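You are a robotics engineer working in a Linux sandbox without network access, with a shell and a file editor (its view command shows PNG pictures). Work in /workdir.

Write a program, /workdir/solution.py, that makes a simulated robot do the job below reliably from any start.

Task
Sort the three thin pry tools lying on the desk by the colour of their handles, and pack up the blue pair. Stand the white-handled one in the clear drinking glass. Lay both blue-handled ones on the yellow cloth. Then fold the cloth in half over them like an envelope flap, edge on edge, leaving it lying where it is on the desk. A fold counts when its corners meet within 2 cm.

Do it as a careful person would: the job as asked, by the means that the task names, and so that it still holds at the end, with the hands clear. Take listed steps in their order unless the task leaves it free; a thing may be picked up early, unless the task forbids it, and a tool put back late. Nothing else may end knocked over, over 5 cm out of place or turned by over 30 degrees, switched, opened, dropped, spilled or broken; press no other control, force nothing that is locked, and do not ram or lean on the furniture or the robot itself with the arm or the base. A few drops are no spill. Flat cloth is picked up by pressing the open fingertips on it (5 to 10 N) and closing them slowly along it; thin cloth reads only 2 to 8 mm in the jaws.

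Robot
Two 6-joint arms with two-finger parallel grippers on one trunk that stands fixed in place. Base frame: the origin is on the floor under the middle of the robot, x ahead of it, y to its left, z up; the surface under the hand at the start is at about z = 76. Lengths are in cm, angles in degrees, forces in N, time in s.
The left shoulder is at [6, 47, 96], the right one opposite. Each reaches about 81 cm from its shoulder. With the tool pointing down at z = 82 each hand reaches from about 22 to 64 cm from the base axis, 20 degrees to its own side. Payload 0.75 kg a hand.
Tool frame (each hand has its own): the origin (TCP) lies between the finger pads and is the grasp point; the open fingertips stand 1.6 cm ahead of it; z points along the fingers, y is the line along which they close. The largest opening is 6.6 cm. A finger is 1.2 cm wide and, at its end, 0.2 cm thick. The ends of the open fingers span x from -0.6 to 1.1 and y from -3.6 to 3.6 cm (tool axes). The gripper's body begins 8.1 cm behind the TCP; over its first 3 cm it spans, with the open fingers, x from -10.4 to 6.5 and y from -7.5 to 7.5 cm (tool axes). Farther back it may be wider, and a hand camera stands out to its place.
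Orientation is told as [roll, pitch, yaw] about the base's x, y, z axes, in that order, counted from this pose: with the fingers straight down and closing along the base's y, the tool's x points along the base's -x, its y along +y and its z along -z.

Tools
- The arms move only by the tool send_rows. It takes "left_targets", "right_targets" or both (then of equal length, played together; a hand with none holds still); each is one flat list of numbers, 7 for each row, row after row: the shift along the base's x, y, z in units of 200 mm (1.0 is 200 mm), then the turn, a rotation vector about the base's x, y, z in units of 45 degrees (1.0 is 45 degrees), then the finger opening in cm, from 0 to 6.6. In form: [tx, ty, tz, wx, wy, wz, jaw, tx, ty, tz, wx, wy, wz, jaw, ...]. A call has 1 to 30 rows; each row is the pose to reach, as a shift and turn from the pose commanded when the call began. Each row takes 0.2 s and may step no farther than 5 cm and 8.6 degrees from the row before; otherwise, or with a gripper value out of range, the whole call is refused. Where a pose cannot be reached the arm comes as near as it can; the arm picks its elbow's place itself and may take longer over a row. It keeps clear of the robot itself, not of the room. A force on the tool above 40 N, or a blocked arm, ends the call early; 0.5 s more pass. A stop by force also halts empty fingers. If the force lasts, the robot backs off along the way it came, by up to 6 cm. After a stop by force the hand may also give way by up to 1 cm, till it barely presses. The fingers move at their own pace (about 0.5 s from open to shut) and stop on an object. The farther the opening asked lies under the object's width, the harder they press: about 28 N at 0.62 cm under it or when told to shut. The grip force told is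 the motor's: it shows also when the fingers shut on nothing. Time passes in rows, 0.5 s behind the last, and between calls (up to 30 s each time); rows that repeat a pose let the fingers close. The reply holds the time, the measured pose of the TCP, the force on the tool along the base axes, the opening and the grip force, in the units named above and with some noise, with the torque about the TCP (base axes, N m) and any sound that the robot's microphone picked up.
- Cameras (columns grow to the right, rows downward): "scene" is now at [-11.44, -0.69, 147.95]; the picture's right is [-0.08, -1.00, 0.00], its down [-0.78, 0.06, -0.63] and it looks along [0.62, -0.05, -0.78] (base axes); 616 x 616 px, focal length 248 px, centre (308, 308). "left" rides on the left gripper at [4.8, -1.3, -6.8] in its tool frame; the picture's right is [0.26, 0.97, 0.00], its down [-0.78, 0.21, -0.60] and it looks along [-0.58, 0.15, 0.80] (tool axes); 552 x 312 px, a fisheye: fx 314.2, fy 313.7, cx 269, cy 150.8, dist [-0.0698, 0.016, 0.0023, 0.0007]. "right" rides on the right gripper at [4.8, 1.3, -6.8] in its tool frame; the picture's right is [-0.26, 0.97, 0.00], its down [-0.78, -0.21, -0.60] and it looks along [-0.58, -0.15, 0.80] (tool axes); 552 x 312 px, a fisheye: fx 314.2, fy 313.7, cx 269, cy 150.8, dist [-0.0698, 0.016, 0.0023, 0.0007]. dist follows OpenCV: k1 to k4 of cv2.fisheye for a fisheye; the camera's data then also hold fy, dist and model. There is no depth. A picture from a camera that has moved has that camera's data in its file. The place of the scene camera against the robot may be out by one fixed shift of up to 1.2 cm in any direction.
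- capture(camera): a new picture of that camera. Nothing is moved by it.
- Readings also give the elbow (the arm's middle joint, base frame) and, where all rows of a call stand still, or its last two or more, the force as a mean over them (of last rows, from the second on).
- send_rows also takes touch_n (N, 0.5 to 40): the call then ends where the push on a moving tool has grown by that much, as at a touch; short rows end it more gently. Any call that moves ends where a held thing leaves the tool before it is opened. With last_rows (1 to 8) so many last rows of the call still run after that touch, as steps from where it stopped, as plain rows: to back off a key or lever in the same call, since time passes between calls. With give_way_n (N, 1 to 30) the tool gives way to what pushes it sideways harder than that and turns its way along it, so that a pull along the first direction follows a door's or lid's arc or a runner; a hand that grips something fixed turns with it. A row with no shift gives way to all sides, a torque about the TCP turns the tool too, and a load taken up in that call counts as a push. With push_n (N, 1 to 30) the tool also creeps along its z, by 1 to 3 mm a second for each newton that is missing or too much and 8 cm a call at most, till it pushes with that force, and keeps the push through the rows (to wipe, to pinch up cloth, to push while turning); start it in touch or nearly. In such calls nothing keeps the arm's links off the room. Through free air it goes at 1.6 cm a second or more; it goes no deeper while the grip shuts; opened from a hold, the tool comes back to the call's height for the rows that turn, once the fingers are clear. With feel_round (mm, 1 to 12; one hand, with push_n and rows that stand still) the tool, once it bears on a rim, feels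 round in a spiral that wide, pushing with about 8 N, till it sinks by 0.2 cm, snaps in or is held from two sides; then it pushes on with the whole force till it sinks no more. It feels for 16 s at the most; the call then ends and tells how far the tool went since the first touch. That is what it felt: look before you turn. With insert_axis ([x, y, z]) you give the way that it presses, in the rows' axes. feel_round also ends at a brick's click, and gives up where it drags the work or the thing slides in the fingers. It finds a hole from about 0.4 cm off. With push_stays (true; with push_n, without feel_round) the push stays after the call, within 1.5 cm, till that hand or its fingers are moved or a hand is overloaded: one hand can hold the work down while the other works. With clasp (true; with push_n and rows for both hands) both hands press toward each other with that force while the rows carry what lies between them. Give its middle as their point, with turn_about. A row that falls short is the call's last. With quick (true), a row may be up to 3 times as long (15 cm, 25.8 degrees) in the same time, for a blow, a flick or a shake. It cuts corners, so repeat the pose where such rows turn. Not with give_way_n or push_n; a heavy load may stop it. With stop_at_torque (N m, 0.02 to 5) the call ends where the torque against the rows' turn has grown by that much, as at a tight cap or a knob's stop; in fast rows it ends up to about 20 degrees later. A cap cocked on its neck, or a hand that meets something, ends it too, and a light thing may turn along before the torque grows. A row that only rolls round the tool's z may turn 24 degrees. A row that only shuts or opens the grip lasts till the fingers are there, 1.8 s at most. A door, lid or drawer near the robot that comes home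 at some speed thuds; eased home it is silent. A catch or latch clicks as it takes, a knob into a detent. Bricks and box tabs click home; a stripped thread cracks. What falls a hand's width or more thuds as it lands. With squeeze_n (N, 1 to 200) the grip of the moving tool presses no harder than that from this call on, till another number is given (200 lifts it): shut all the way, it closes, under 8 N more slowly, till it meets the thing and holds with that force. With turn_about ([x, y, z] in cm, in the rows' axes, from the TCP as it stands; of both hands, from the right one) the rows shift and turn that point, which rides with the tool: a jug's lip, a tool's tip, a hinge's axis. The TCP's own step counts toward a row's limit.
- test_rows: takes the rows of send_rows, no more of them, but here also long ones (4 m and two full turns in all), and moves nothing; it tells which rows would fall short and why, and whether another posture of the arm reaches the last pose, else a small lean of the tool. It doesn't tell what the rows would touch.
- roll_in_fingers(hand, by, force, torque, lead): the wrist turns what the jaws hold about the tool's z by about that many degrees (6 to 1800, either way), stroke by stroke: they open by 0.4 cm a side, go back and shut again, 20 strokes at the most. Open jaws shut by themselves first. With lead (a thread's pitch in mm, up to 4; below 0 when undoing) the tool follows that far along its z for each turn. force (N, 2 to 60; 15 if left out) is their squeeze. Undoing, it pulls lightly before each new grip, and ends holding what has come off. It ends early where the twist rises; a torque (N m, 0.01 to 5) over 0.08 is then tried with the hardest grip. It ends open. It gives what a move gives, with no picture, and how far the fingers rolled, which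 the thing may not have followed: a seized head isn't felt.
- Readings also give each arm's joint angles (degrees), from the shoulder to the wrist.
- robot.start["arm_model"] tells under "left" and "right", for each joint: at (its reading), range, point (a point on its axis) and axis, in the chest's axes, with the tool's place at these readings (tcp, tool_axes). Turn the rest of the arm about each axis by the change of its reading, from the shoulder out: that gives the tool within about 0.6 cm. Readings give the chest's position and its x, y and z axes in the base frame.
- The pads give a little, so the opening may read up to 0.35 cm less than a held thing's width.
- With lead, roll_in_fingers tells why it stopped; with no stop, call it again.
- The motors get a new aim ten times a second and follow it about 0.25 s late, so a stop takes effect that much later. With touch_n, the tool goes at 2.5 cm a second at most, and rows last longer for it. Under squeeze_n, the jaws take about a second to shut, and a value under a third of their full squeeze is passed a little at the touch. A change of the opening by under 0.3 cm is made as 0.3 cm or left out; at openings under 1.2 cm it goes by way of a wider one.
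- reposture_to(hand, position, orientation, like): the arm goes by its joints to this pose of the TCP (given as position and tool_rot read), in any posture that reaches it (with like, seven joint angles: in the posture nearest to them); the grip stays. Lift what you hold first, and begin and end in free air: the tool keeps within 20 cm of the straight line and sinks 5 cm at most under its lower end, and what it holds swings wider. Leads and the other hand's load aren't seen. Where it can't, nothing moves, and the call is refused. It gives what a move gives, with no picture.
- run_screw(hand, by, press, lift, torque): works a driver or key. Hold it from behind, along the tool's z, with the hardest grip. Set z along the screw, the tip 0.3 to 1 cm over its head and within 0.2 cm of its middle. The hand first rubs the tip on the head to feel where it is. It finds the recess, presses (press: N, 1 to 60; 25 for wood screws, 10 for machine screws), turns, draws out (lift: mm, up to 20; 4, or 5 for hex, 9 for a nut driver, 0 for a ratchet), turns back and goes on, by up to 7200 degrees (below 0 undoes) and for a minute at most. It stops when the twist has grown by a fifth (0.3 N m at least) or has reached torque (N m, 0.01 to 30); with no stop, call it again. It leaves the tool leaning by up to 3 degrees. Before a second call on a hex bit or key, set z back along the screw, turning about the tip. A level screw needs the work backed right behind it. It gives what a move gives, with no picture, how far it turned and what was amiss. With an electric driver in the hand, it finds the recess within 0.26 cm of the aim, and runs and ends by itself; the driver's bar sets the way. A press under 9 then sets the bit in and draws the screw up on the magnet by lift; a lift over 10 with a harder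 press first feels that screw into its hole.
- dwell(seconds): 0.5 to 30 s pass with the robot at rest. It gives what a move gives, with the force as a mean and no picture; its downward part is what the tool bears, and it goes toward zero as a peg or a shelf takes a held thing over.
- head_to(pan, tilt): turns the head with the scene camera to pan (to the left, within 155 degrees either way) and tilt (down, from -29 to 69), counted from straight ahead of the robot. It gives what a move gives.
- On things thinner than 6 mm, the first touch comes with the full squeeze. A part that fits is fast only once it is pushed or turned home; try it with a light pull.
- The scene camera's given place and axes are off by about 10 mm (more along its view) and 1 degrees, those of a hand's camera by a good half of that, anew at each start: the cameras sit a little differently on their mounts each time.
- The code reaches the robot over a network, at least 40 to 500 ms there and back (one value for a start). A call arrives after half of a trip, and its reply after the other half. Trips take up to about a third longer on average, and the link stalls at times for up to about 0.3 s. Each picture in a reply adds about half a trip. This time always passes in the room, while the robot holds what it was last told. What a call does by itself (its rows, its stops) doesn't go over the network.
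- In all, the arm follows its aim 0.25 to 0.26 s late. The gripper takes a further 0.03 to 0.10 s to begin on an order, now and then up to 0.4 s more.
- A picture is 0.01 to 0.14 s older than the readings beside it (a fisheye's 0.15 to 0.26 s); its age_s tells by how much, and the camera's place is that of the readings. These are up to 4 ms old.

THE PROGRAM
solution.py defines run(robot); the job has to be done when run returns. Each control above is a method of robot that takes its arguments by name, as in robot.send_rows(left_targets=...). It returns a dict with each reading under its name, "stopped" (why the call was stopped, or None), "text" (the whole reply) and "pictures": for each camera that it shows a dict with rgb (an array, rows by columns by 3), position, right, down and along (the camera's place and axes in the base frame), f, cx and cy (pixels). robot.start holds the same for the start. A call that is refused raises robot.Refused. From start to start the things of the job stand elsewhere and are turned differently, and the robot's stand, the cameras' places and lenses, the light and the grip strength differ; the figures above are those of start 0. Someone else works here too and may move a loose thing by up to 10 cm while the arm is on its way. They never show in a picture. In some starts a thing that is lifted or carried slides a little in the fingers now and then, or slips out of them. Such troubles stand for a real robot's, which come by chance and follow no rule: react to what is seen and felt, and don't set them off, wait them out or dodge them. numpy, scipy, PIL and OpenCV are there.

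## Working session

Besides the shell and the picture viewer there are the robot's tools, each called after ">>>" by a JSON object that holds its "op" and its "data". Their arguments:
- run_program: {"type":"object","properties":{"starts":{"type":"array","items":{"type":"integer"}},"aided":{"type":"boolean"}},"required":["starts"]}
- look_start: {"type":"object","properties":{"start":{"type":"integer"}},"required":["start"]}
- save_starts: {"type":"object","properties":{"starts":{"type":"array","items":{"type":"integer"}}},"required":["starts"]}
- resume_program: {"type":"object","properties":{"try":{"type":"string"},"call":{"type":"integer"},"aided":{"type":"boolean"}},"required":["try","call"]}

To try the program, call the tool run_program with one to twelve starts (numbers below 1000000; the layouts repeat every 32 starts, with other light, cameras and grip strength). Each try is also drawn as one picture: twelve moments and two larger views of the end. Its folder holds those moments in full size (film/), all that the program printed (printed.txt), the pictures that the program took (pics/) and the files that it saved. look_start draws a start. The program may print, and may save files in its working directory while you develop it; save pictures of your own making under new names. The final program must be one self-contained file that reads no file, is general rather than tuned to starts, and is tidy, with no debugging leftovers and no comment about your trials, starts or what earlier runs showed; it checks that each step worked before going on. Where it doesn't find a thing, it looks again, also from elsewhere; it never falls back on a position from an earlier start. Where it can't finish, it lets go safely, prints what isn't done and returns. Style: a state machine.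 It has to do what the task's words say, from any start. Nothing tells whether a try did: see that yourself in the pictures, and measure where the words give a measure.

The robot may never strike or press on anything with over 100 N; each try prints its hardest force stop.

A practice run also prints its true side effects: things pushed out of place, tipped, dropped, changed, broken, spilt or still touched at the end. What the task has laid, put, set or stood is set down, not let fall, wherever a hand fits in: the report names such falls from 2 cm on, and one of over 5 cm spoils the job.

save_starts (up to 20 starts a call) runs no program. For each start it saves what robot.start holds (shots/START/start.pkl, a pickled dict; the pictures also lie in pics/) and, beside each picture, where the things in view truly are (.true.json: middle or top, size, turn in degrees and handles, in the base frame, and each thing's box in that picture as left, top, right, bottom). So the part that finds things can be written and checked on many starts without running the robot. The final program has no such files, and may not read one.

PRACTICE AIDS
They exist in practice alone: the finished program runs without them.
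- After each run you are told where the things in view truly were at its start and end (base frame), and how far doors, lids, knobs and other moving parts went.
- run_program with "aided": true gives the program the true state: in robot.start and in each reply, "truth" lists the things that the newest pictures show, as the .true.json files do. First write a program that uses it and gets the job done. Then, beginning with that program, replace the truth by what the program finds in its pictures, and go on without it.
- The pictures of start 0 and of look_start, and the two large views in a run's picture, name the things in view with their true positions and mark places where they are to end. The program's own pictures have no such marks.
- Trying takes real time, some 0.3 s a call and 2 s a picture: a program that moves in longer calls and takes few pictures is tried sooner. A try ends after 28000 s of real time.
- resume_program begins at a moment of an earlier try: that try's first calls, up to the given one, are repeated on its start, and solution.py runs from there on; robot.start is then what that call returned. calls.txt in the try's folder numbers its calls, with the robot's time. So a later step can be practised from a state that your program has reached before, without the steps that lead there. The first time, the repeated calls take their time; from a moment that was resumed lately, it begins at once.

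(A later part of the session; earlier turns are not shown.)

>>> {"op": "run_program", "data": {"starts": [300,301,302,303,304,305,306,307,308,309]}}

```text
start 300: the program ran to its end; ended at 416 s after 320 calls; force stops 0; side effects: none; picture: runs/043_start300/film.png
truly, at the start (base frame, cm): pry tool middle [30.3, 24.0, 76.4], turned -90.0 degrees; beaker top [42.8, 23.3, 77.2], turned -176.0 degrees; pry tool middle [30.3, 19.0, 76.4], turned -90.0 degrees; microfibre cloth middle [40.3, -7.3, 76.3], its own corners [[23.8, 9.7, 76.3], [23.5, -22.7, 76.4], [55.8, -23.5, 76.5], [56.0, 8.7, 76.7]], 100% lying open; pry tool middle [30.3, 14.0, 76.4], turned -90.0 degrees; right desk area top [40.2, -7.2, 76.0], turned -90.0 degrees; rinsing glass middle [42.8, 23.3, 80.6], turned -176.0 degrees; joystick middle [66.9, 14.8, 89.3], turned to -0.0 degrees (shut 0.0, open -12.0); task lamp switch middle [54.6, -26.2, 78.8], slid to 0.0 (shut 0.0, open 0.7); coin button middle [67.9, 27.0, 87.5], slid to -0.0 (shut 0.0, open 0.3); start button middle [64.6, 7.4, 81.1], slid to -0.0 (shut 0.0, open 0.3); select button middle [67.5, 2.4, 81.1], slid to -0.0 (shut 0.0, open 0.3); arcade control panel middle [72.1, 8.9, 85.3], turned to -0.0 degrees (shut 0.0, open 75.0); b button middle [72.7, 3.9, 85.8], slid to -0.0 (shut 0.0, open 0.3); screen link lead middle [78.6, 31.4, 98.8]; circuit board middle [65.9, 39.8, 76.9], turned -38.0 degrees
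truly, at the end (base frame, cm): pry tool middle [43.4, 24.4, 82.6], turned -109.0 degrees; beaker top [42.8, 23.2, 77.2], turned -176.0 degrees; microfibre cloth middle [32.4, -6.4, 76.7], its own corners [[24.6, 9.9, 76.3], [24.5, -22.0, 76.5], [24.2, -21.8, 77.3], [24.9, 9.9, 77.1]], 50% lying open; right desk area top [40.2, -7.2, 76.0], turned -90.0 degrees; rinsing glass middle [42.8, 23.2, 80.6], turned -176.0 degrees; task lamp switch middle [54.6, -26.2, 78.8], slid to 0.0 (shut 0.0, open 0.7); joystick middle [66.9, 14.8, 89.3], turned to -0.0 degrees (shut 0.0, open -12.0); monitor power button middle [73.3, -39.6, 100.6], slid to -0.0 (shut 0.0, open 0.2); blue nippers middle [63.2, 45.8, 76.7], turned -129.0 degrees; circuit board middle [65.9, 39.8, 76.9], turned -38.0 degrees
truly, parts that move: joystick turns from 0 (shut) to -12 (open) degrees: -0 at the start, -0 to -0 on the way, -0 at the end; task lamp switch slides from 0 (shut) to 7 (open) mm: 0 at the start, 0 to 0 on the way, 0 at the end; coin button slides from 0 (shut) to 3 (open) mm: -0 at the start, -0 to -0 on the way, -0 at the end; start button slides from 0 (shut) to 3 (open) mm: -0 at the start, -0 to -0 on the way, -0 at the end; select button slides from 0 (shut) to 3 (open) mm: -0 at the start, -0 to -0 on the way, -0 at the end; arcade control panel turns from 0 (shut) to 75 (open) degrees: -0 at the start, -0 to -0 on the way, -0 at the end; b button slides from 0 (shut) to 3 (open) mm: -0 at the start, -0 to -0 on the way, -0 at the end; nippers handle turns from 0 (shut) to 14 (open) degrees: -0 at the start, -0 to -0 on the way, -0 at the end
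Done.

start 301: the program ran to its end; ended at 346 s after 301 calls; force stops 0; side effects: none; picture: runs/043_start301/film.png
truly, at the start (base frame, cm): pry tool middle [30.3, 24.0, 76.4], turned -90.0 degrees; beaker top [43.3, 19.8, 77.2], turned 85.0 degrees; pry tool middle [30.3, 19.0, 76.4], turned -90.0 degrees; microfibre cloth middle [40.3, -7.3, 76.3], its own corners [[23.8, 9.7, 76.3], [23.5, -22.7, 76.4], [55.8, -23.5, 76.5], [56.0, 8.7, 76.7]], 100% lying open; pry tool middle [30.3, 14.0, 76.4], turned -90.0 degrees; right desk area top [40.2, -7.2, 76.0], turned -90.0 degrees; rinsing glass middle [43.3, 19.8, 80.6], turned 85.0 degrees; coin button middle [67.9, 27.0, 87.5], slid to -0.0 (shut 0.0, open 0.3); joystick middle [66.9, 14.8, 89.3], turned to -0.0 degrees (shut 0.0, open -12.0); nippers handle middle [60.3, 46.7, 76.7], turned to -0.0 degrees (shut 0.0, open 14.0); blue nippers middle [63.2, 45.8, 76.7], turned -129.0 degrees; circuit board middle [65.9, 39.8, 76.9], turned -38.0 degrees; screen link lead middle [78.6, 31.4, 98.8]; video plug middle [69.1, 42.5, 76.8], turned -38.0 degrees; board power plug middle [70.2, 40.9, 76.7], turned -38.0 degrees; start button middle [64.6, 7.4, 81.1], slid to -0.0 (shut 0.0, open 0.3)
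truly, at the end (base frame, cm): pry tool middle [43.1, 20.9, 82.6], turned 135.0 degrees; beaker top [43.3, 19.8, 77.2], turned 85.0 degrees; microfibre cloth middle [31.0, -5.9, 76.7], its own corners [[24.5, 10.9, 76.3], [23.0, -21.4, 76.4], [21.9, -21.0, 77.0], [23.8, 10.7, 77.1]], 53% lying open; right desk area top [40.2, -7.2, 76.0], turned -90.0 degrees; rinsing glass middle [43.3, 19.8, 80.6], turned 85.0 degrees; task lamp switch middle [54.6, -26.2, 78.8], slid to 0.0 (shut 0.0, open 0.7); joystick middle [66.9, 14.8, 89.3], turned to -0.0 degrees (shut 0.0, open -12.0); blue nippers middle [63.2, 45.8, 76.7], turned -129.0 degrees; circuit board middle [65.9, 39.8, 76.9], turned -38.0 degrees
truly, parts that move: coin button slides from 0 (shut) to 3 (open) mm: -0 at the start, -0 to -0 on the way, -0 at the end; joystick turns from 0 (shut) to -12 (open) degrees: -0 at the start, -0 to -0 on the way, -0 at the end; nippers handle turns from 0 (shut) to 14 (open) degrees: -0 at the start, -0 to -0 on the way, -0 at the end; start button slides from 0 (shut) to 3 (open) mm: -0 at the start, -0 to -0 on the way, -0 at the end; monitor power button slides from 0 (shut) to 2 (open) mm: -0 at the start, -0 to -0 on the way, -0 at the end; select button slides from 0 (shut) to 3 (open) mm: -0 at the start, -0 to -0 on the way, -0 at the end; b button slides from 0 (shut) to 3 (open) mm: -0 at the start, -0 to -0 on the way, -0 at the end; a button slides from 0 (shut) to 3 (open) mm: -0 at the start, -0 to -0 on the way, -0 at the end
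pick_blue: the blue tool is not where it was
Done.

start 302: the program ran to its end; ended at 361 s after 320 calls; force stops 0; side effects: none; picture: runs/043_start302/film.png
truly, at the start (base frame, cm): pry tool middle [30.3, 24.0, 76.4], turned -90.0 degrees; beaker top [48.7, 27.8, 77.2], turned 165.0 degrees; pry tool middle [30.3, 19.0, 76.4], turned -90.0 degrees; microfibre cloth middle [40.3, -7.3, 76.3], its own corners [[23.8, 9.7, 76.3], [23.5, -22.7, 76.4], [55.8, -23.5, 76.5], [56.0, 8.7, 76.7]], 100% lying open; pry tool middle [30.3, 14.0, 76.4], turned -90.0 degrees; right desk area top [40.2, -7.2, 76.0], turned -90.0 degrees; rinsing glass middle [48.7, 27.8, 80.6], turned 165.0 degrees; task lamp switch middle [54.6, -26.2, 78.8], slid to 0.0 (shut 0.0, open 0.7); start button middle [64.6, 7.4, 81.1], slid to -0.0 (shut 0.0, open 0.3); select button middle [67.5, 2.4, 81.1], slid to -0.0 (shut 0.0, open 0.3); joystick middle [66.9, 14.8, 89.3], turned to -0.0 degrees (shut 0.0, open -12.0); coin button middle [67.9, 27.0, 87.5], slid to -0.0 (shut 0.0, open 0.3); b button middle [72.7, 3.9, 85.8], slid to -0.0 (shut 0.0, open 0.3); arcade control panel middle [72.1, 8.9, 85.3], turned to -0.0 degrees (shut 0.0, open 75.0); a button middle [74.9, 0.8, 86.0], slid to -0.0 (shut 0.0, open 0.3); r button middle [76.2, -2.8, 85.6], slid to -0.0 (shut 0.0, open 0.3)
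truly, at the end (base frame, cm): pry tool middle [49.4, 28.8, 82.6], turned -176.0 degrees; beaker top [48.7, 27.8, 77.2], turned 165.0 degrees; microfibre cloth middle [32.2, -6.8, 76.7], its own corners [[24.5, 9.7, 76.3], [24.4, -22.6, 76.5], [24.4, -22.2, 77.4], [24.6, 9.8, 77.0]], 51% lying open; right desk area top [40.2, -7.2, 76.0], turned -90.0 degrees; rinsing glass middle [48.7, 27.8, 80.6], turned 165.0 degrees; task lamp switch middle [54.6, -26.2, 78.8], slid to 0.0 (shut 0.0, open 0.7); joystick middle [66.9, 14.8, 89.3], turned to -0.0 degrees (shut 0.0, open -12.0); nippers handle middle [60.3, 46.7, 76.7], turned to -0.0 degrees (shut 0.0, open 14.0); blue nippers middle [63.2, 45.8, 76.7], turned -129.0 degrees; circuit board middle [65.9, 39.8, 76.9], turned -38.0 degrees
truly, parts that move: task lamp switch slides from 0 (shut) to 7 (open) mm: 0 at the start, 0 to 0 on the way, 0 at the end; start button slides from 0 (shut) to 3 (open) mm: -0 at the start, -0 to -0 on the way, -0 at the end; select button slides from 0 (shut) to 3 (open) mm: -0 at the start, -0 to -0 on the way, -0 at the end; joystick turns from 0 (shut) to -12 (open) degrees: -0 at the start, -0 to -0 on the way, -0 at the end; coin button slides from 0 (shut) to 3 (open) mm: -0 at the start, -0 to -0 on the way, -0 at the end; b button slides from 0 (shut) to 3 (open) mm: -0 at the start, -0 to -0 on the way, -0 at the end; arcade control panel turns from 0 (shut) to 75 (open) degrees: -0 at the start, -0 to -0 on the way, -0 at the end; a button slides from 0 (shut) to 3 (open) mm: -0 at the start, -0 to -0 on the way, -0 at the end
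pick_white: the white tool is not where it was
pick_white: the white tool is not where it was
Done.

start 303: the program ran to its end; ended at 434 s after 323 calls; force stops 0; side effects: none; picture: runs/043_start303/film.png
truly, at the start (base frame, cm): pry tool middle [30.3, 24.0, 76.4], turned -90.0 degrees; beaker top [43.5, 15.4, 77.2], turned 157.0 degrees; pry tool middle [30.3, 19.0, 76.4], turned -90.0 degrees; microfibre cloth middle [40.3, -7.3, 76.3], its own corners [[23.8, 9.7, 76.3], [23.5, -22.7, 76.4], [55.8, -23.5, 76.5], [56.0, 8.7, 76.7]], 100% lying open; pry tool middle [30.3, 14.0, 76.4], turned -90.0 degrees; right desk area top [40.2, -7.2, 76.0], turned -90.0 degrees; rinsing glass middle [43.5, 15.4, 80.6], turned 157.0 degrees; coin button middle [67.9, 27.0, 87.5], slid to -0.0 (shut 0.0, open 0.3); joystick middle [66.9, 14.8, 89.3], turned to -0.0 degrees (shut 0.0, open -12.0); screen link lead middle [78.6, 31.4, 98.8]; start button middle [64.6, 7.4, 81.1], slid to -0.0 (shut 0.0, open 0.3); nippers handle middle [60.3, 46.7, 76.7], turned to -0.0 degrees (shut 0.0, open 14.0); circuit board middle [65.9, 39.8, 76.9], turned -38.0 degrees; blue nippers middle [63.2, 45.8, 76.7], turned -129.0 degrees; task lamp switch middle [54.6, -26.2, 78.8], slid to 0.0 (shut 0.0, open 0.7)
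truly, at the end (base frame, cm): pry tool middle [44.2, 16.3, 82.6], turned 171.0 degrees; beaker top [43.5, 15.4, 77.2], turned 157.0 degrees; microfibre cloth middle [32.2, -6.9, 76.7], its own corners [[24.5, 9.7, 76.3], [24.2, -22.6, 76.4], [24.1, -22.3, 77.4], [24.7, 9.6, 77.1]], 52% lying open; right desk area top [40.2, -7.2, 76.0], turned -90.0 degrees; rinsing glass middle [43.5, 15.4, 80.6], turned 157.0 degrees; joystick middle [66.9, 14.8, 89.3], turned to -0.0 degrees (shut 0.0, open -12.0); monitor power button middle [73.3, -39.6, 100.6], slid to -0.0 (shut 0.0, open 0.2); blue nippers middle [63.2, 45.8, 76.7], turned -129.0 degrees; circuit board middle [65.9, 39.8, 76.9], turned -38.0 degrees
truly, parts that move: coin button slides from 0 (shut) to 3 (open) mm: -0 at the start, -0 to -0 on the way, -0 at the end; joystick turns from 0 (shut) to -12 (open) degrees: -0 at the start, -0 to -0 on the way, -0 at the end; start button slides from 0 (shut) to 3 (open) mm: -0 at the start, -0 to -0 on the way, -0 at the end; nippers handle turns from 0 (shut) to 14 (open) degrees: -0 at the start, -0 to -0 on the way, -0 at the end; task lamp switch slides from 0 (shut) to 7 (open) mm: 0 at the start, 0 to 0 on the way, 0 at the end; wall lamp button slides from 0 (shut) to 3 (open) mm: -0 at the start, -0 to -0 on the way, -0 at the end; select button slides from 0 (shut) to 3 (open) mm: -0 at the start, -0 to -0 on the way, -0 at the end; b button slides from 0 (shut) to 3 (open) mm: -0 at the start, -0 to -0 on the way, -0 at the end
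Done.

start 304: the program ran to its end; ended at 352 s after 320 calls; force stops 0; side effects: none; picture: runs/043_start304/film.png
truly, at the start (base frame, cm): pry tool middle [30.3, 24.0, 76.4], turned -90.0 degrees; beaker top [45.5, 28.1, 77.2], turned 105.0 degrees; pry tool middle [30.3, 19.0, 76.4], turned -90.0 degrees; microfibre cloth middle [40.3, -7.3, 76.3], its own corners [[23.8, 9.7, 76.3], [23.5, -22.7, 76.4], [55.8, -23.5, 76.5], [56.0, 8.7, 76.7]], 100% lying open; pry tool middle [30.3, 14.0, 76.4], turned -90.0 degrees; right desk area top [40.2, -7.2, 76.0], turned -90.0 degrees; rinsing glass middle [45.5, 28.1, 80.6], turned 105.0 degrees; joystick middle [66.9, 14.8, 89.3], turned to -0.0 degrees (shut 0.0, open -12.0); coin button middle [67.9, 27.0, 87.5], slid to -0.0 (shut 0.0, open 0.3); start button middle [64.6, 7.4, 81.1], slid to -0.0 (shut 0.0, open 0.3); circuit board middle [65.9, 39.8, 76.9], turned -38.0 degrees; nippers handle middle [60.3, 46.7, 76.7], turned to -0.0 degrees (shut 0.0, open 14.0); arcade control panel middle [72.1, 8.9, 85.3], turned to -0.0 degrees (shut 0.0, open 75.0); screen link lead middle [78.6, 31.4, 98.8]; blue nippers middle [63.2, 45.8, 76.7], turned -129.0 degrees; task lamp switch middle [54.6, -26.2, 78.8], slid to 0.0 (shut 0.0, open 0.7)
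truly, at the end (base frame, cm): pry tool middle [46.0, 29.2, 82.6], turned -101.0 degrees; beaker top [45.5, 28.1, 77.2], turned 105.0 degrees; microfibre cloth middle [32.3, -6.9, 76.7], its own corners [[24.5, 9.7, 76.3], [24.2, -22.6, 76.5], [24.4, -22.4, 77.2], [24.9, 9.7, 77.1]], 51% lying open; right desk area top [40.2, -7.2, 76.0], turned -90.0 degrees; rinsing glass middle [45.5, 28.1, 80.6], turned 105.0 degrees; task lamp switch middle [54.6, -26.2, 78.8], slid to 0.0 (shut 0.0, open 0.7); joystick middle [66.9, 14.8, 89.3], turned to -0.0 degrees (shut 0.0, open -12.0); nippers handle middle [60.3, 46.7, 76.7], turned to -0.0 degrees (shut 0.0, open 14.0); wall lamp button middle [63.0, -61.2, 98.2], slid to -0.0 (shut 0.0, open 0.3); blue nippers middle [63.2, 45.8, 76.7], turned -129.0 degrees; circuit board middle [65.9, 39.8, 76.9], turned -38.0 degrees
truly, parts that move: joystick turns from 0 (shut) to -12 (open) degrees: -0 at the start, -0 to -0 on the way, -0 at the end; coin button slides from 0 (shut) to 3 (open) mm: -0 at the start, -0 to -0 on the way, -0 at the end; start button slides from 0 (shut) to 3 (open) mm: -0 at the start, -0 to -0 on the way, -0 at the end; nippers handle turns from 0 (shut) to 14 (open) degrees: -0 at the start, -0 to -0 on the way, -0 at the end; arcade control panel turns from 0 (shut) to 75 (open) degrees: -0 at the start, -0 to -0 on the way, -0 at the end; task lamp switch slides from 0 (shut) to 7 (open) mm: 0 at the start, 0 to 0 on the way, 0 at the end; monitor power button slides from 0 (shut) to 2 (open) mm: -0 at the start, -0 to -0 on the way, -0 at the end; select button slides from 0 (shut) to 3 (open) mm: -0 at the start, -0 to -0 on the way, -0 at the end
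Done.

start 305: the program ran to its end; ended at 400 s after 306 calls; force stops 0; side effects: none; picture: runs/043_start305/film.png
truly, at the start (base frame, cm): pry tool middle [30.3, 24.0, 76.4], turned -90.0 degrees; beaker top [46.7, 28.1, 77.2], turned 169.0 degrees; pry tool middle [30.3, 19.0, 76.4], turned -90.0 degrees; microfibre cloth middle [40.3, -7.3, 76.3], its own corners [[23.8, 9.7, 76.3], [23.5, -22.7, 76.4], [55.8, -23.5, 76.5], [56.0, 8.7, 76.7]], 100% lying open; pry tool middle [30.3, 14.0, 76.4], turned -90.0 degrees; right desk area top [40.2, -7.2, 76.0], turned -90.0 degrees; rinsing glass middle [46.7, 28.1, 80.6], turned 169.0 degrees; coin button middle [67.9, 27.0, 87.5], slid to -0.0 (shut 0.0, open 0.3); nippers handle middle [60.3, 46.7, 76.7], turned to -0.0 degrees (shut 0.0, open 14.0); blue nippers middle [63.2, 45.8, 76.7], turned -129.0 degrees; circuit board middle [65.9, 39.8, 76.9], turned -38.0 degrees; joystick middle [66.9, 14.8, 89.3], turned to -0.0 degrees (shut 0.0, open -12.0); video plug middle [69.1, 42.5, 76.8], turned -38.0 degrees; screen link lead middle [78.6, 31.4, 98.8]; board power plug middle [70.2, 40.9, 76.7], turned -38.0 degrees; barrel plug middle [71.9, 36.7, 76.7], turned -139.0 degrees
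truly, at the end (base frame, cm): pry tool middle [46.5, 29.3, 82.6], turned -168.0 degrees; microfibre cloth middle [32.5, -6.5, 76.7], its own corners [[24.2, 9.6, 76.3], [24.6, -22.6, 76.5], [24.7, -21.8, 77.3], [25.2, 10.2, 76.9]], 51% lying open; right desk area top [40.2, -7.2, 76.0], turned -90.0 degrees; rinsing glass middle [46.7, 28.1, 80.6], turned 169.0 degrees; joystick middle [66.9, 14.8, 89.3], turned to -0.0 degrees (shut 0.0, open -12.0); blue nippers middle [63.2, 45.8, 76.7], turned -129.0 degrees; circuit board middle [65.9, 39.8, 76.9], turned -38.0 degrees
truly, parts that move: coin button slides from 0 (shut) to 3 (open) mm: -0 at the start, -0 to -0 on the way, -0 at the end; nippers handle turns from 0 (shut) to 14 (open) degrees: -0 at the start, -0 to -0 on the way, -0 at the end; joystick turns from 0 (shut) to -12 (open) degrees: -0 at the start, -0 to -0 on the way, -0 at the end; wall lamp button slides from 0 (shut) to 3 (open) mm: -0 at the start, -0 to -0 on the way, -0 at the end; select button slides from 0 (shut) to 3 (open) mm: -0 at the start, -0 to -0 on the way, -0 at the end; b button slides from 0 (shut) to 3 (open) mm: -0 at the start, -0 to -0 on the way, -0 at the end; a button slides from 0 (shut) to 3 (open) mm: -0 at the start, -0 to -0 on the way, -0 at the end; r button slides from 0 (shut) to 3 (open) mm: -0 at the start, -0 to -0 on the way, -0 at the end
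Done.

start 306: the program ran to its end; ended at 392 s after 328 calls; force stops 0; side effects: none; picture: runs/043_start306/film.png
truly, at the start (base frame, cm): pry tool middle [59.6, -32.7, 76.4], turned -135.0 degrees; beaker top [64.9, -49.8, 77.2], turned 30.0 degrees; pry tool middle [56.0, -36.2, 76.4], turned -135.0 degrees; microfibre cloth middle [44.5, -61.9, 76.3], its own corners [[44.8, -38.3, 76.3], [21.8, -61.0, 76.4], [44.1, -84.4, 76.5], [67.0, -61.7, 76.7]], 100% lying open; pry tool middle [52.5, -39.8, 76.4], turned -135.0 degrees; right desk area top [44.5, -61.8, 76.0], turned -135.0 degrees
truly, at the end (base frame, cm): pry tool middle [65.1, -48.8, 82.6], turned 162.0 degrees; beaker top [64.5, -49.8, 77.2], turned 33.0 degrees; microfibre cloth middle [39.0, -56.0, 76.7], its own corners [[44.8, -38.8, 76.3], [22.0, -61.5, 76.5], [22.2, -60.1, 77.0], [46.2, -39.2, 77.1]], 52% lying open; right desk area top [44.5, -61.8, 76.0], turned -135.0 degrees; rinsing glass middle [64.5, -49.8, 80.6], turned 33.0 degrees
truly, parts that move: joystick turns from 0 (shut) to -12 (open) degrees: -0 at the start, -0 to -0 on the way, -0 at the end; arcade control panel turns from 0 (shut) to 75 (open) degrees: -0 at the start, -0 to -0 on the way, -0 at the end; a button slides from 0 (shut) to 3 (open) mm: -0 at the start, -0 to -0 on the way, -0 at the end; task lamp switch slides from 0 (shut) to 7 (open) mm: 0 at the start, 0 to 0 on the way, 0 at the end; start button slides from 0 (shut) to 3 (open) mm: -0 at the start, -0 to -0 on the way, -0 at the end; select button slides from 0 (shut) to 3 (open) mm: -0 at the start, -0 to -0 on the way, -0 at the end; b button slides from 0 (shut) to 3 (open) mm: -0 at the start,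 -0 to -0 on the way, -0 at the end; r button slides from 0 (shut) to 3 (open) mm: -0 at the start, -0 to -0 on the way, -0 at the end
Done.

start 307: the program ran to its end; ended at 354 s after 308 calls; force stops 0; side effects: none; picture: runs/043_start307/film.png
truly, at the start (base frame, cm): pry tool middle [30.3, 24.0, 76.4], turned -90.0 degrees; beaker top [46.0, 24.5, 77.2], turned -146.0 degrees; pry tool middle [30.3, 19.0, 76.4], turned -90.0 degrees; microfibre cloth middle [40.3, -7.3, 76.3], its own corners [[23.8, 9.7, 76.3], [23.5, -22.7, 76.4], [55.8, -23.5, 76.5], [56.0, 8.8, 76.7]], 100% lying open; pry tool middle [30.3, 14.0, 76.4], turned -90.0 degrees; right desk area top [40.2, -7.2, 76.0], turned -90.0 degrees; rinsing glass middle [46.0, 24.5, 80.6], turned -146.0 degrees; nippers handle middle [60.3, 46.7, 76.7], turned to -0.0 degrees (shut 0.0, open 14.0); blue nippers middle [63.2, 45.8, 76.7], turned -129.0 degrees; circuit board middle [65.9, 39.8, 76.9], turned -38.0 degrees; joystick middle [66.9, 14.8, 89.3], turned to -0.0 degrees (shut 0.0, open -12.0); screen link lead middle [78.6, 31.4, 98.8]; start button middle [64.6, 7.4, 81.1], slid to -0.0 (shut 0.0, open 0.3); video plug middle [69.1, 42.5, 76.8], turned -38.0 degrees; select button middle [67.5, 2.5, 81.1], slid to -0.0 (shut 0.0, open 0.3); board power plug middle [70.2, 41.0, 76.7], turned -38.0 degrees
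truly, at the end (base frame, cm): pry tool middle [46.7, 25.5, 82.7], turned -108.0 degrees; beaker top [46.0, 24.5, 77.2], turned -146.0 degrees; microfibre cloth middle [32.5, -7.0, 76.7], its own corners [[25.1, 10.0, 76.3], [23.8, -22.3, 76.5], [23.9, -22.2, 77.4], [25.6, 9.5, 77.1]], 51% lying open; right desk area top [40.2, -7.2, 76.0], turned -90.0 degrees; rinsing glass middle [46.0, 24.5, 80.6], turned -146.0 degrees; task lamp switch middle [54.6, -26.2, 78.8], slid to 0.0 (shut 0.0, open 0.7); joystick middle [66.9, 14.8, 89.3], turned to -0.0 degrees (shut 0.0, open -12.0); blue nippers middle [63.2, 45.8, 76.7], turned -129.0 degrees; circuit board middle [65.9, 39.8, 76.9], turned -38.0 degrees
truly, parts that move: nippers handle turns from 0 (shut) to 14 (open) degrees: -0 at the start, -0 to -0 on the way, -0 at the end; joystick turns from 0 (shut) to -12 (open) degrees: -0 at the start, -0 to -0 on the way, -0 at the end; start button slides from 0 (shut) to 3 (open) mm: -0 at the start, -0 to -0 on the way, -0 at the end; select button slides from 0 (shut) to 3 (open) mm: -0 at the start, -0 to -0 on the way, -0 at the end; b button slides from 0 (shut) to 3 (open) mm: -0 at the start, -0 to -0 on the way, -0 at the end; a button slides from 0 (shut) to 3 (open) mm: -0 at the start, -0 to -0 on the way, -0 at the end; r button slides from 0 (shut) to 3 (open) mm: -0 at the start, -0 to -0 on the way, -0 at the end; arcade control panel turns from 0 (shut) to 75 (open) degrees: -0 at the start, -0 to -0 on the way, -0 at the end
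raise_white: stopped in row 6 (left hand): the held thing left the tool; the commanded pose is now the measured one
Done.

start 308: the program ran to its end; ended at 386 s after 322 calls; force stops 0; side effects: none; picture: runs/043_start308/film.png
truly, at the start (base frame, cm): pry tool middle [30.3, 24.0, 76.4], turned -90.0 degrees; beaker top [46.4, 17.3, 77.2], turned 1.0 degrees; pry tool middle [30.3, 19.0, 76.4], turned -90.0 degrees; microfibre cloth middle [40.3, -7.3, 76.3], its own corners [[23.8, 9.7, 76.3], [23.5, -22.7, 76.4], [55.8, -23.5, 76.5], [56.0, 8.8, 76.7]], 100% lying open; pry tool middle [30.3, 14.0, 76.4], turned -90.0 degrees; right desk area top [40.2, -7.2, 76.0], turned -90.0 degrees; rinsing glass middle [46.4, 17.3, 80.6], turned 1.0 degrees; coin button middle [67.9, 27.0, 87.5], slid to -0.0 (shut 0.0, open 0.3); joystick middle [66.9, 14.8, 89.3], turned to -0.0 degrees (shut 0.0, open -12.0); task lamp switch middle [54.6, -26.2, 78.8], slid to 0.0 (shut 0.0, open 0.7); start button middle [64.6, 7.4, 81.1], slid to -0.0 (shut 0.0, open 0.3); select button middle [67.5, 2.5, 81.1], slid to -0.0 (shut 0.0, open 0.3); nippers handle middle [60.3, 46.7, 76.7], turned to -0.0 degrees (shut 0.0, open 14.0); circuit board middle [65.9, 39.8, 76.9], turned -38.0 degrees; blue nippers middle [63.2, 45.8, 76.7], turned -129.0 degrees; screen link lead middle [78.6, 31.4, 98.8]
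truly, at the end (base frame, cm): pry tool middle [47.2, 18.1, 82.6], turned 152.0 degrees; beaker top [46.4, 17.3, 77.2], turned 1.0 degrees; microfibre cloth middle [32.6, -7.1, 76.7], its own corners [[24.6, 9.6, 76.3], [24.6, -22.8, 76.4], [24.4, -22.4, 77.4], [25.2, 9.0, 77.3]], 52% lying open; right desk area top [40.2, -7.2, 76.0], turned -90.0 degrees; rinsing glass middle [46.4, 17.3, 80.6], turned 1.0 degrees; task lamp switch middle [54.6, -26.2, 78.8], slid to 0.0 (shut 0.0, open 0.7); joystick middle [66.9, 14.8, 89.3], turned to -0.0 degrees (shut 0.0, open -12.0); blue nippers middle [63.2, 45.8, 76.7], turned -129.0 degrees; circuit board middle [65.9, 39.8, 76.9], turned -38.0 degrees
truly, parts that move: coin button slides from 0 (shut) to 3 (open) mm: -0 at the start, -0 to -0 on the way, -0 at the end; joystick turns from 0 (shut) to -12 (open) degrees: -0 at the start, -0 to -0 on the way, -0 at the end; task lamp switch slides from 0 (shut) to 7 (open) mm: 0 at the start, 0 to 0 on the way, 0 at the end; start button slides from 0 (shut) to 3 (open) mm: -0 at the start, -0 to -0 on the way, -0 at the end; select button slides from 0 (shut) to 3 (open) mm: -0 at the start, -0 to -0 on the way, -0 at the end; nippers handle turns from 0 (shut) to 14 (open) degrees: -0 at the start, -0 to -0 on the way, -0 at the end; b button slides from 0 (shut) to 3 (open) mm: -0 at the start, -0 to -0 on the way, -0 at the end; r button slides from 0 (shut) to 3 (open) mm: -0 at the start, -0 to -0 on the way, -0 at the end
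Done.

start 309: the program ran to its end; ended at 423 s after 345 calls; force stops 0; side effects: none; picture: runs/043_start309/film.png
truly, at the start (base frame, cm): pry tool middle [30.3, 24.0, 76.4], turned -90.0 degrees; beaker top [49.1, 15.3, 77.2], turned -165.0 degrees; pry tool middle [30.3, 19.0, 76.4], turned -90.0 degrees; microfibre cloth middle [40.3, -7.3, 76.3], its own corners [[23.8, 9.7, 76.3], [23.5, -22.7, 76.4], [55.8, -23.5, 76.5], [56.0, 8.8, 76.7]], 100% lying open; pry tool middle [30.3, 14.0, 76.4], turned -90.0 degrees; right desk area top [40.2, -7.2, 76.0], turned -90.0 degrees; coin button middle [67.9, 27.0, 87.5], slid to -0.0 (shut 0.0, open 0.3); rinsing glass middle [49.1, 15.3, 80.6], turned -165.0 degrees; nippers handle middle [60.3, 46.7, 76.7], turned to -0.0 degrees (shut 0.0, open 14.0); joystick middle [66.9, 14.8, 89.3], turned to -0.0 degrees (shut 0.0, open -12.0); blue nippers middle [63.2, 45.8, 76.7], turned -129.0 degrees; circuit board middle [65.9, 39.8, 76.9], turned -38.0 degrees; screen link lead middle [78.6, 31.4, 98.8]; video plug middle [69.1, 42.5, 76.8], turned -38.0 degrees; board power plug middle [70.2, 41.0, 76.7], turned -38.0 degrees; barrel plug middle [71.9, 36.7, 76.7], turned -139.0 degrees
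truly, at the end (base frame, cm): pry tool middle [49.6, 16.5, 82.7], turned -114.0 degrees; beaker top [49.1, 15.3, 77.2], turned -165.0 degrees; microfibre cloth middle [30.6, -6.1, 76.7], its own corners [[22.8, 9.9, 76.3], [24.4, -22.3, 76.4], [22.5, -21.6, 76.7], [21.2, 9.8, 76.8]], 53% lying open; right desk area top [40.2, -7.2, 76.0], turned -90.0 degrees; rinsing glass middle [49.1, 15.3, 80.6], turned -165.0 degrees; joystick middle [66.9, 14.8, 89.3], turned to -0.0 degrees (shut 0.0, open -12.0); monitor power button middle [73.3, -39.6, 100.6], slid to -0.0 (shut 0.0, open 0.2); blue nippers middle [63.2, 45.8, 76.7], turned -129.0 degrees; circuit board middle [65.9, 39.8, 76.9], turned -38.0 degrees
truly, parts that move: coin button slides from 0 (shut) to 3 (open) mm: -0 at the start, -0 to -0 on the way, -0 at the end; nippers handle turns from 0 (shut) to 14 (open) degrees: -0 at the start, -0 to -0 on the way, -0 at the end; joystick turns from 0 (shut) to -12 (open) degrees: -0 at the start, -0 to -0 on the way, -0 at the end; monitor power button slides from 0 (shut) to 2 (open) mm: -0 at the start, -0 to -0 on the way, -0 at the end; wall lamp button slides from 0 (shut) to 3 (open) mm: -0 at the start, -0 to -0 on the way, -0 at the end; select button slides from 0 (shut) to 3 (open) mm: -0 at the start, -0 to -0 on the way, -0 at the end; b button slides from 0 (shut) to 3 (open) mm: -0 at the start, -0 to -0 on the way, -0 at the end; a button slides from 0 (shut) to 3 (open) mm: -0 at the start, -0 to -0 on the way, -0 at the end
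pick_blue: the blue tool is not where it was
Done.
```

```bash
cd /workdir; ls; ls dev; wc -l solution.py; ls -d */ | head -80
```

```text
__pycache__
dev
pics
runs
shots
solution.py
start0
a.png
c1.py
c10.py
c11.py
c12.py
c13.py
c14.py
c15.py
c2.py
c3.py
c4.py
c5.py
c6.py
c7.py
c8.py
c9.py
cam.py
caps.py
d.py
ds.py
e1.py
e10.py
e11.py
e12.py
e13.py
e14.py
e15.py
e2.py
e3.py
e4.py
e5.py
e6.py
e7.py
e8.py
e9.py
f0.py
f1.py
f2.py
final.sh
g1.py
g2.py
h.py
lg.sh
lib0.py
lib1.py
m.py
m0.png
m1.png
m2.png
mk.sh
mk2.sh
mont.py
mont2.py
p.py
pl.py
pr.py
quiet.py
solution_029.py
summ.py
t.py
t1.py
t2.py
t3.py
t4.py
t5.py
t6.py
t7.py
t8.py
t9.py
t_035.py.bak
t_040.py.bak
tick
tr.py
v0.py
v1.py
v1_042.py.bak
v2.py
white.json
1278 solution.py
__pycache__/
dev/
pics/
runs/
shots/
start0/
```

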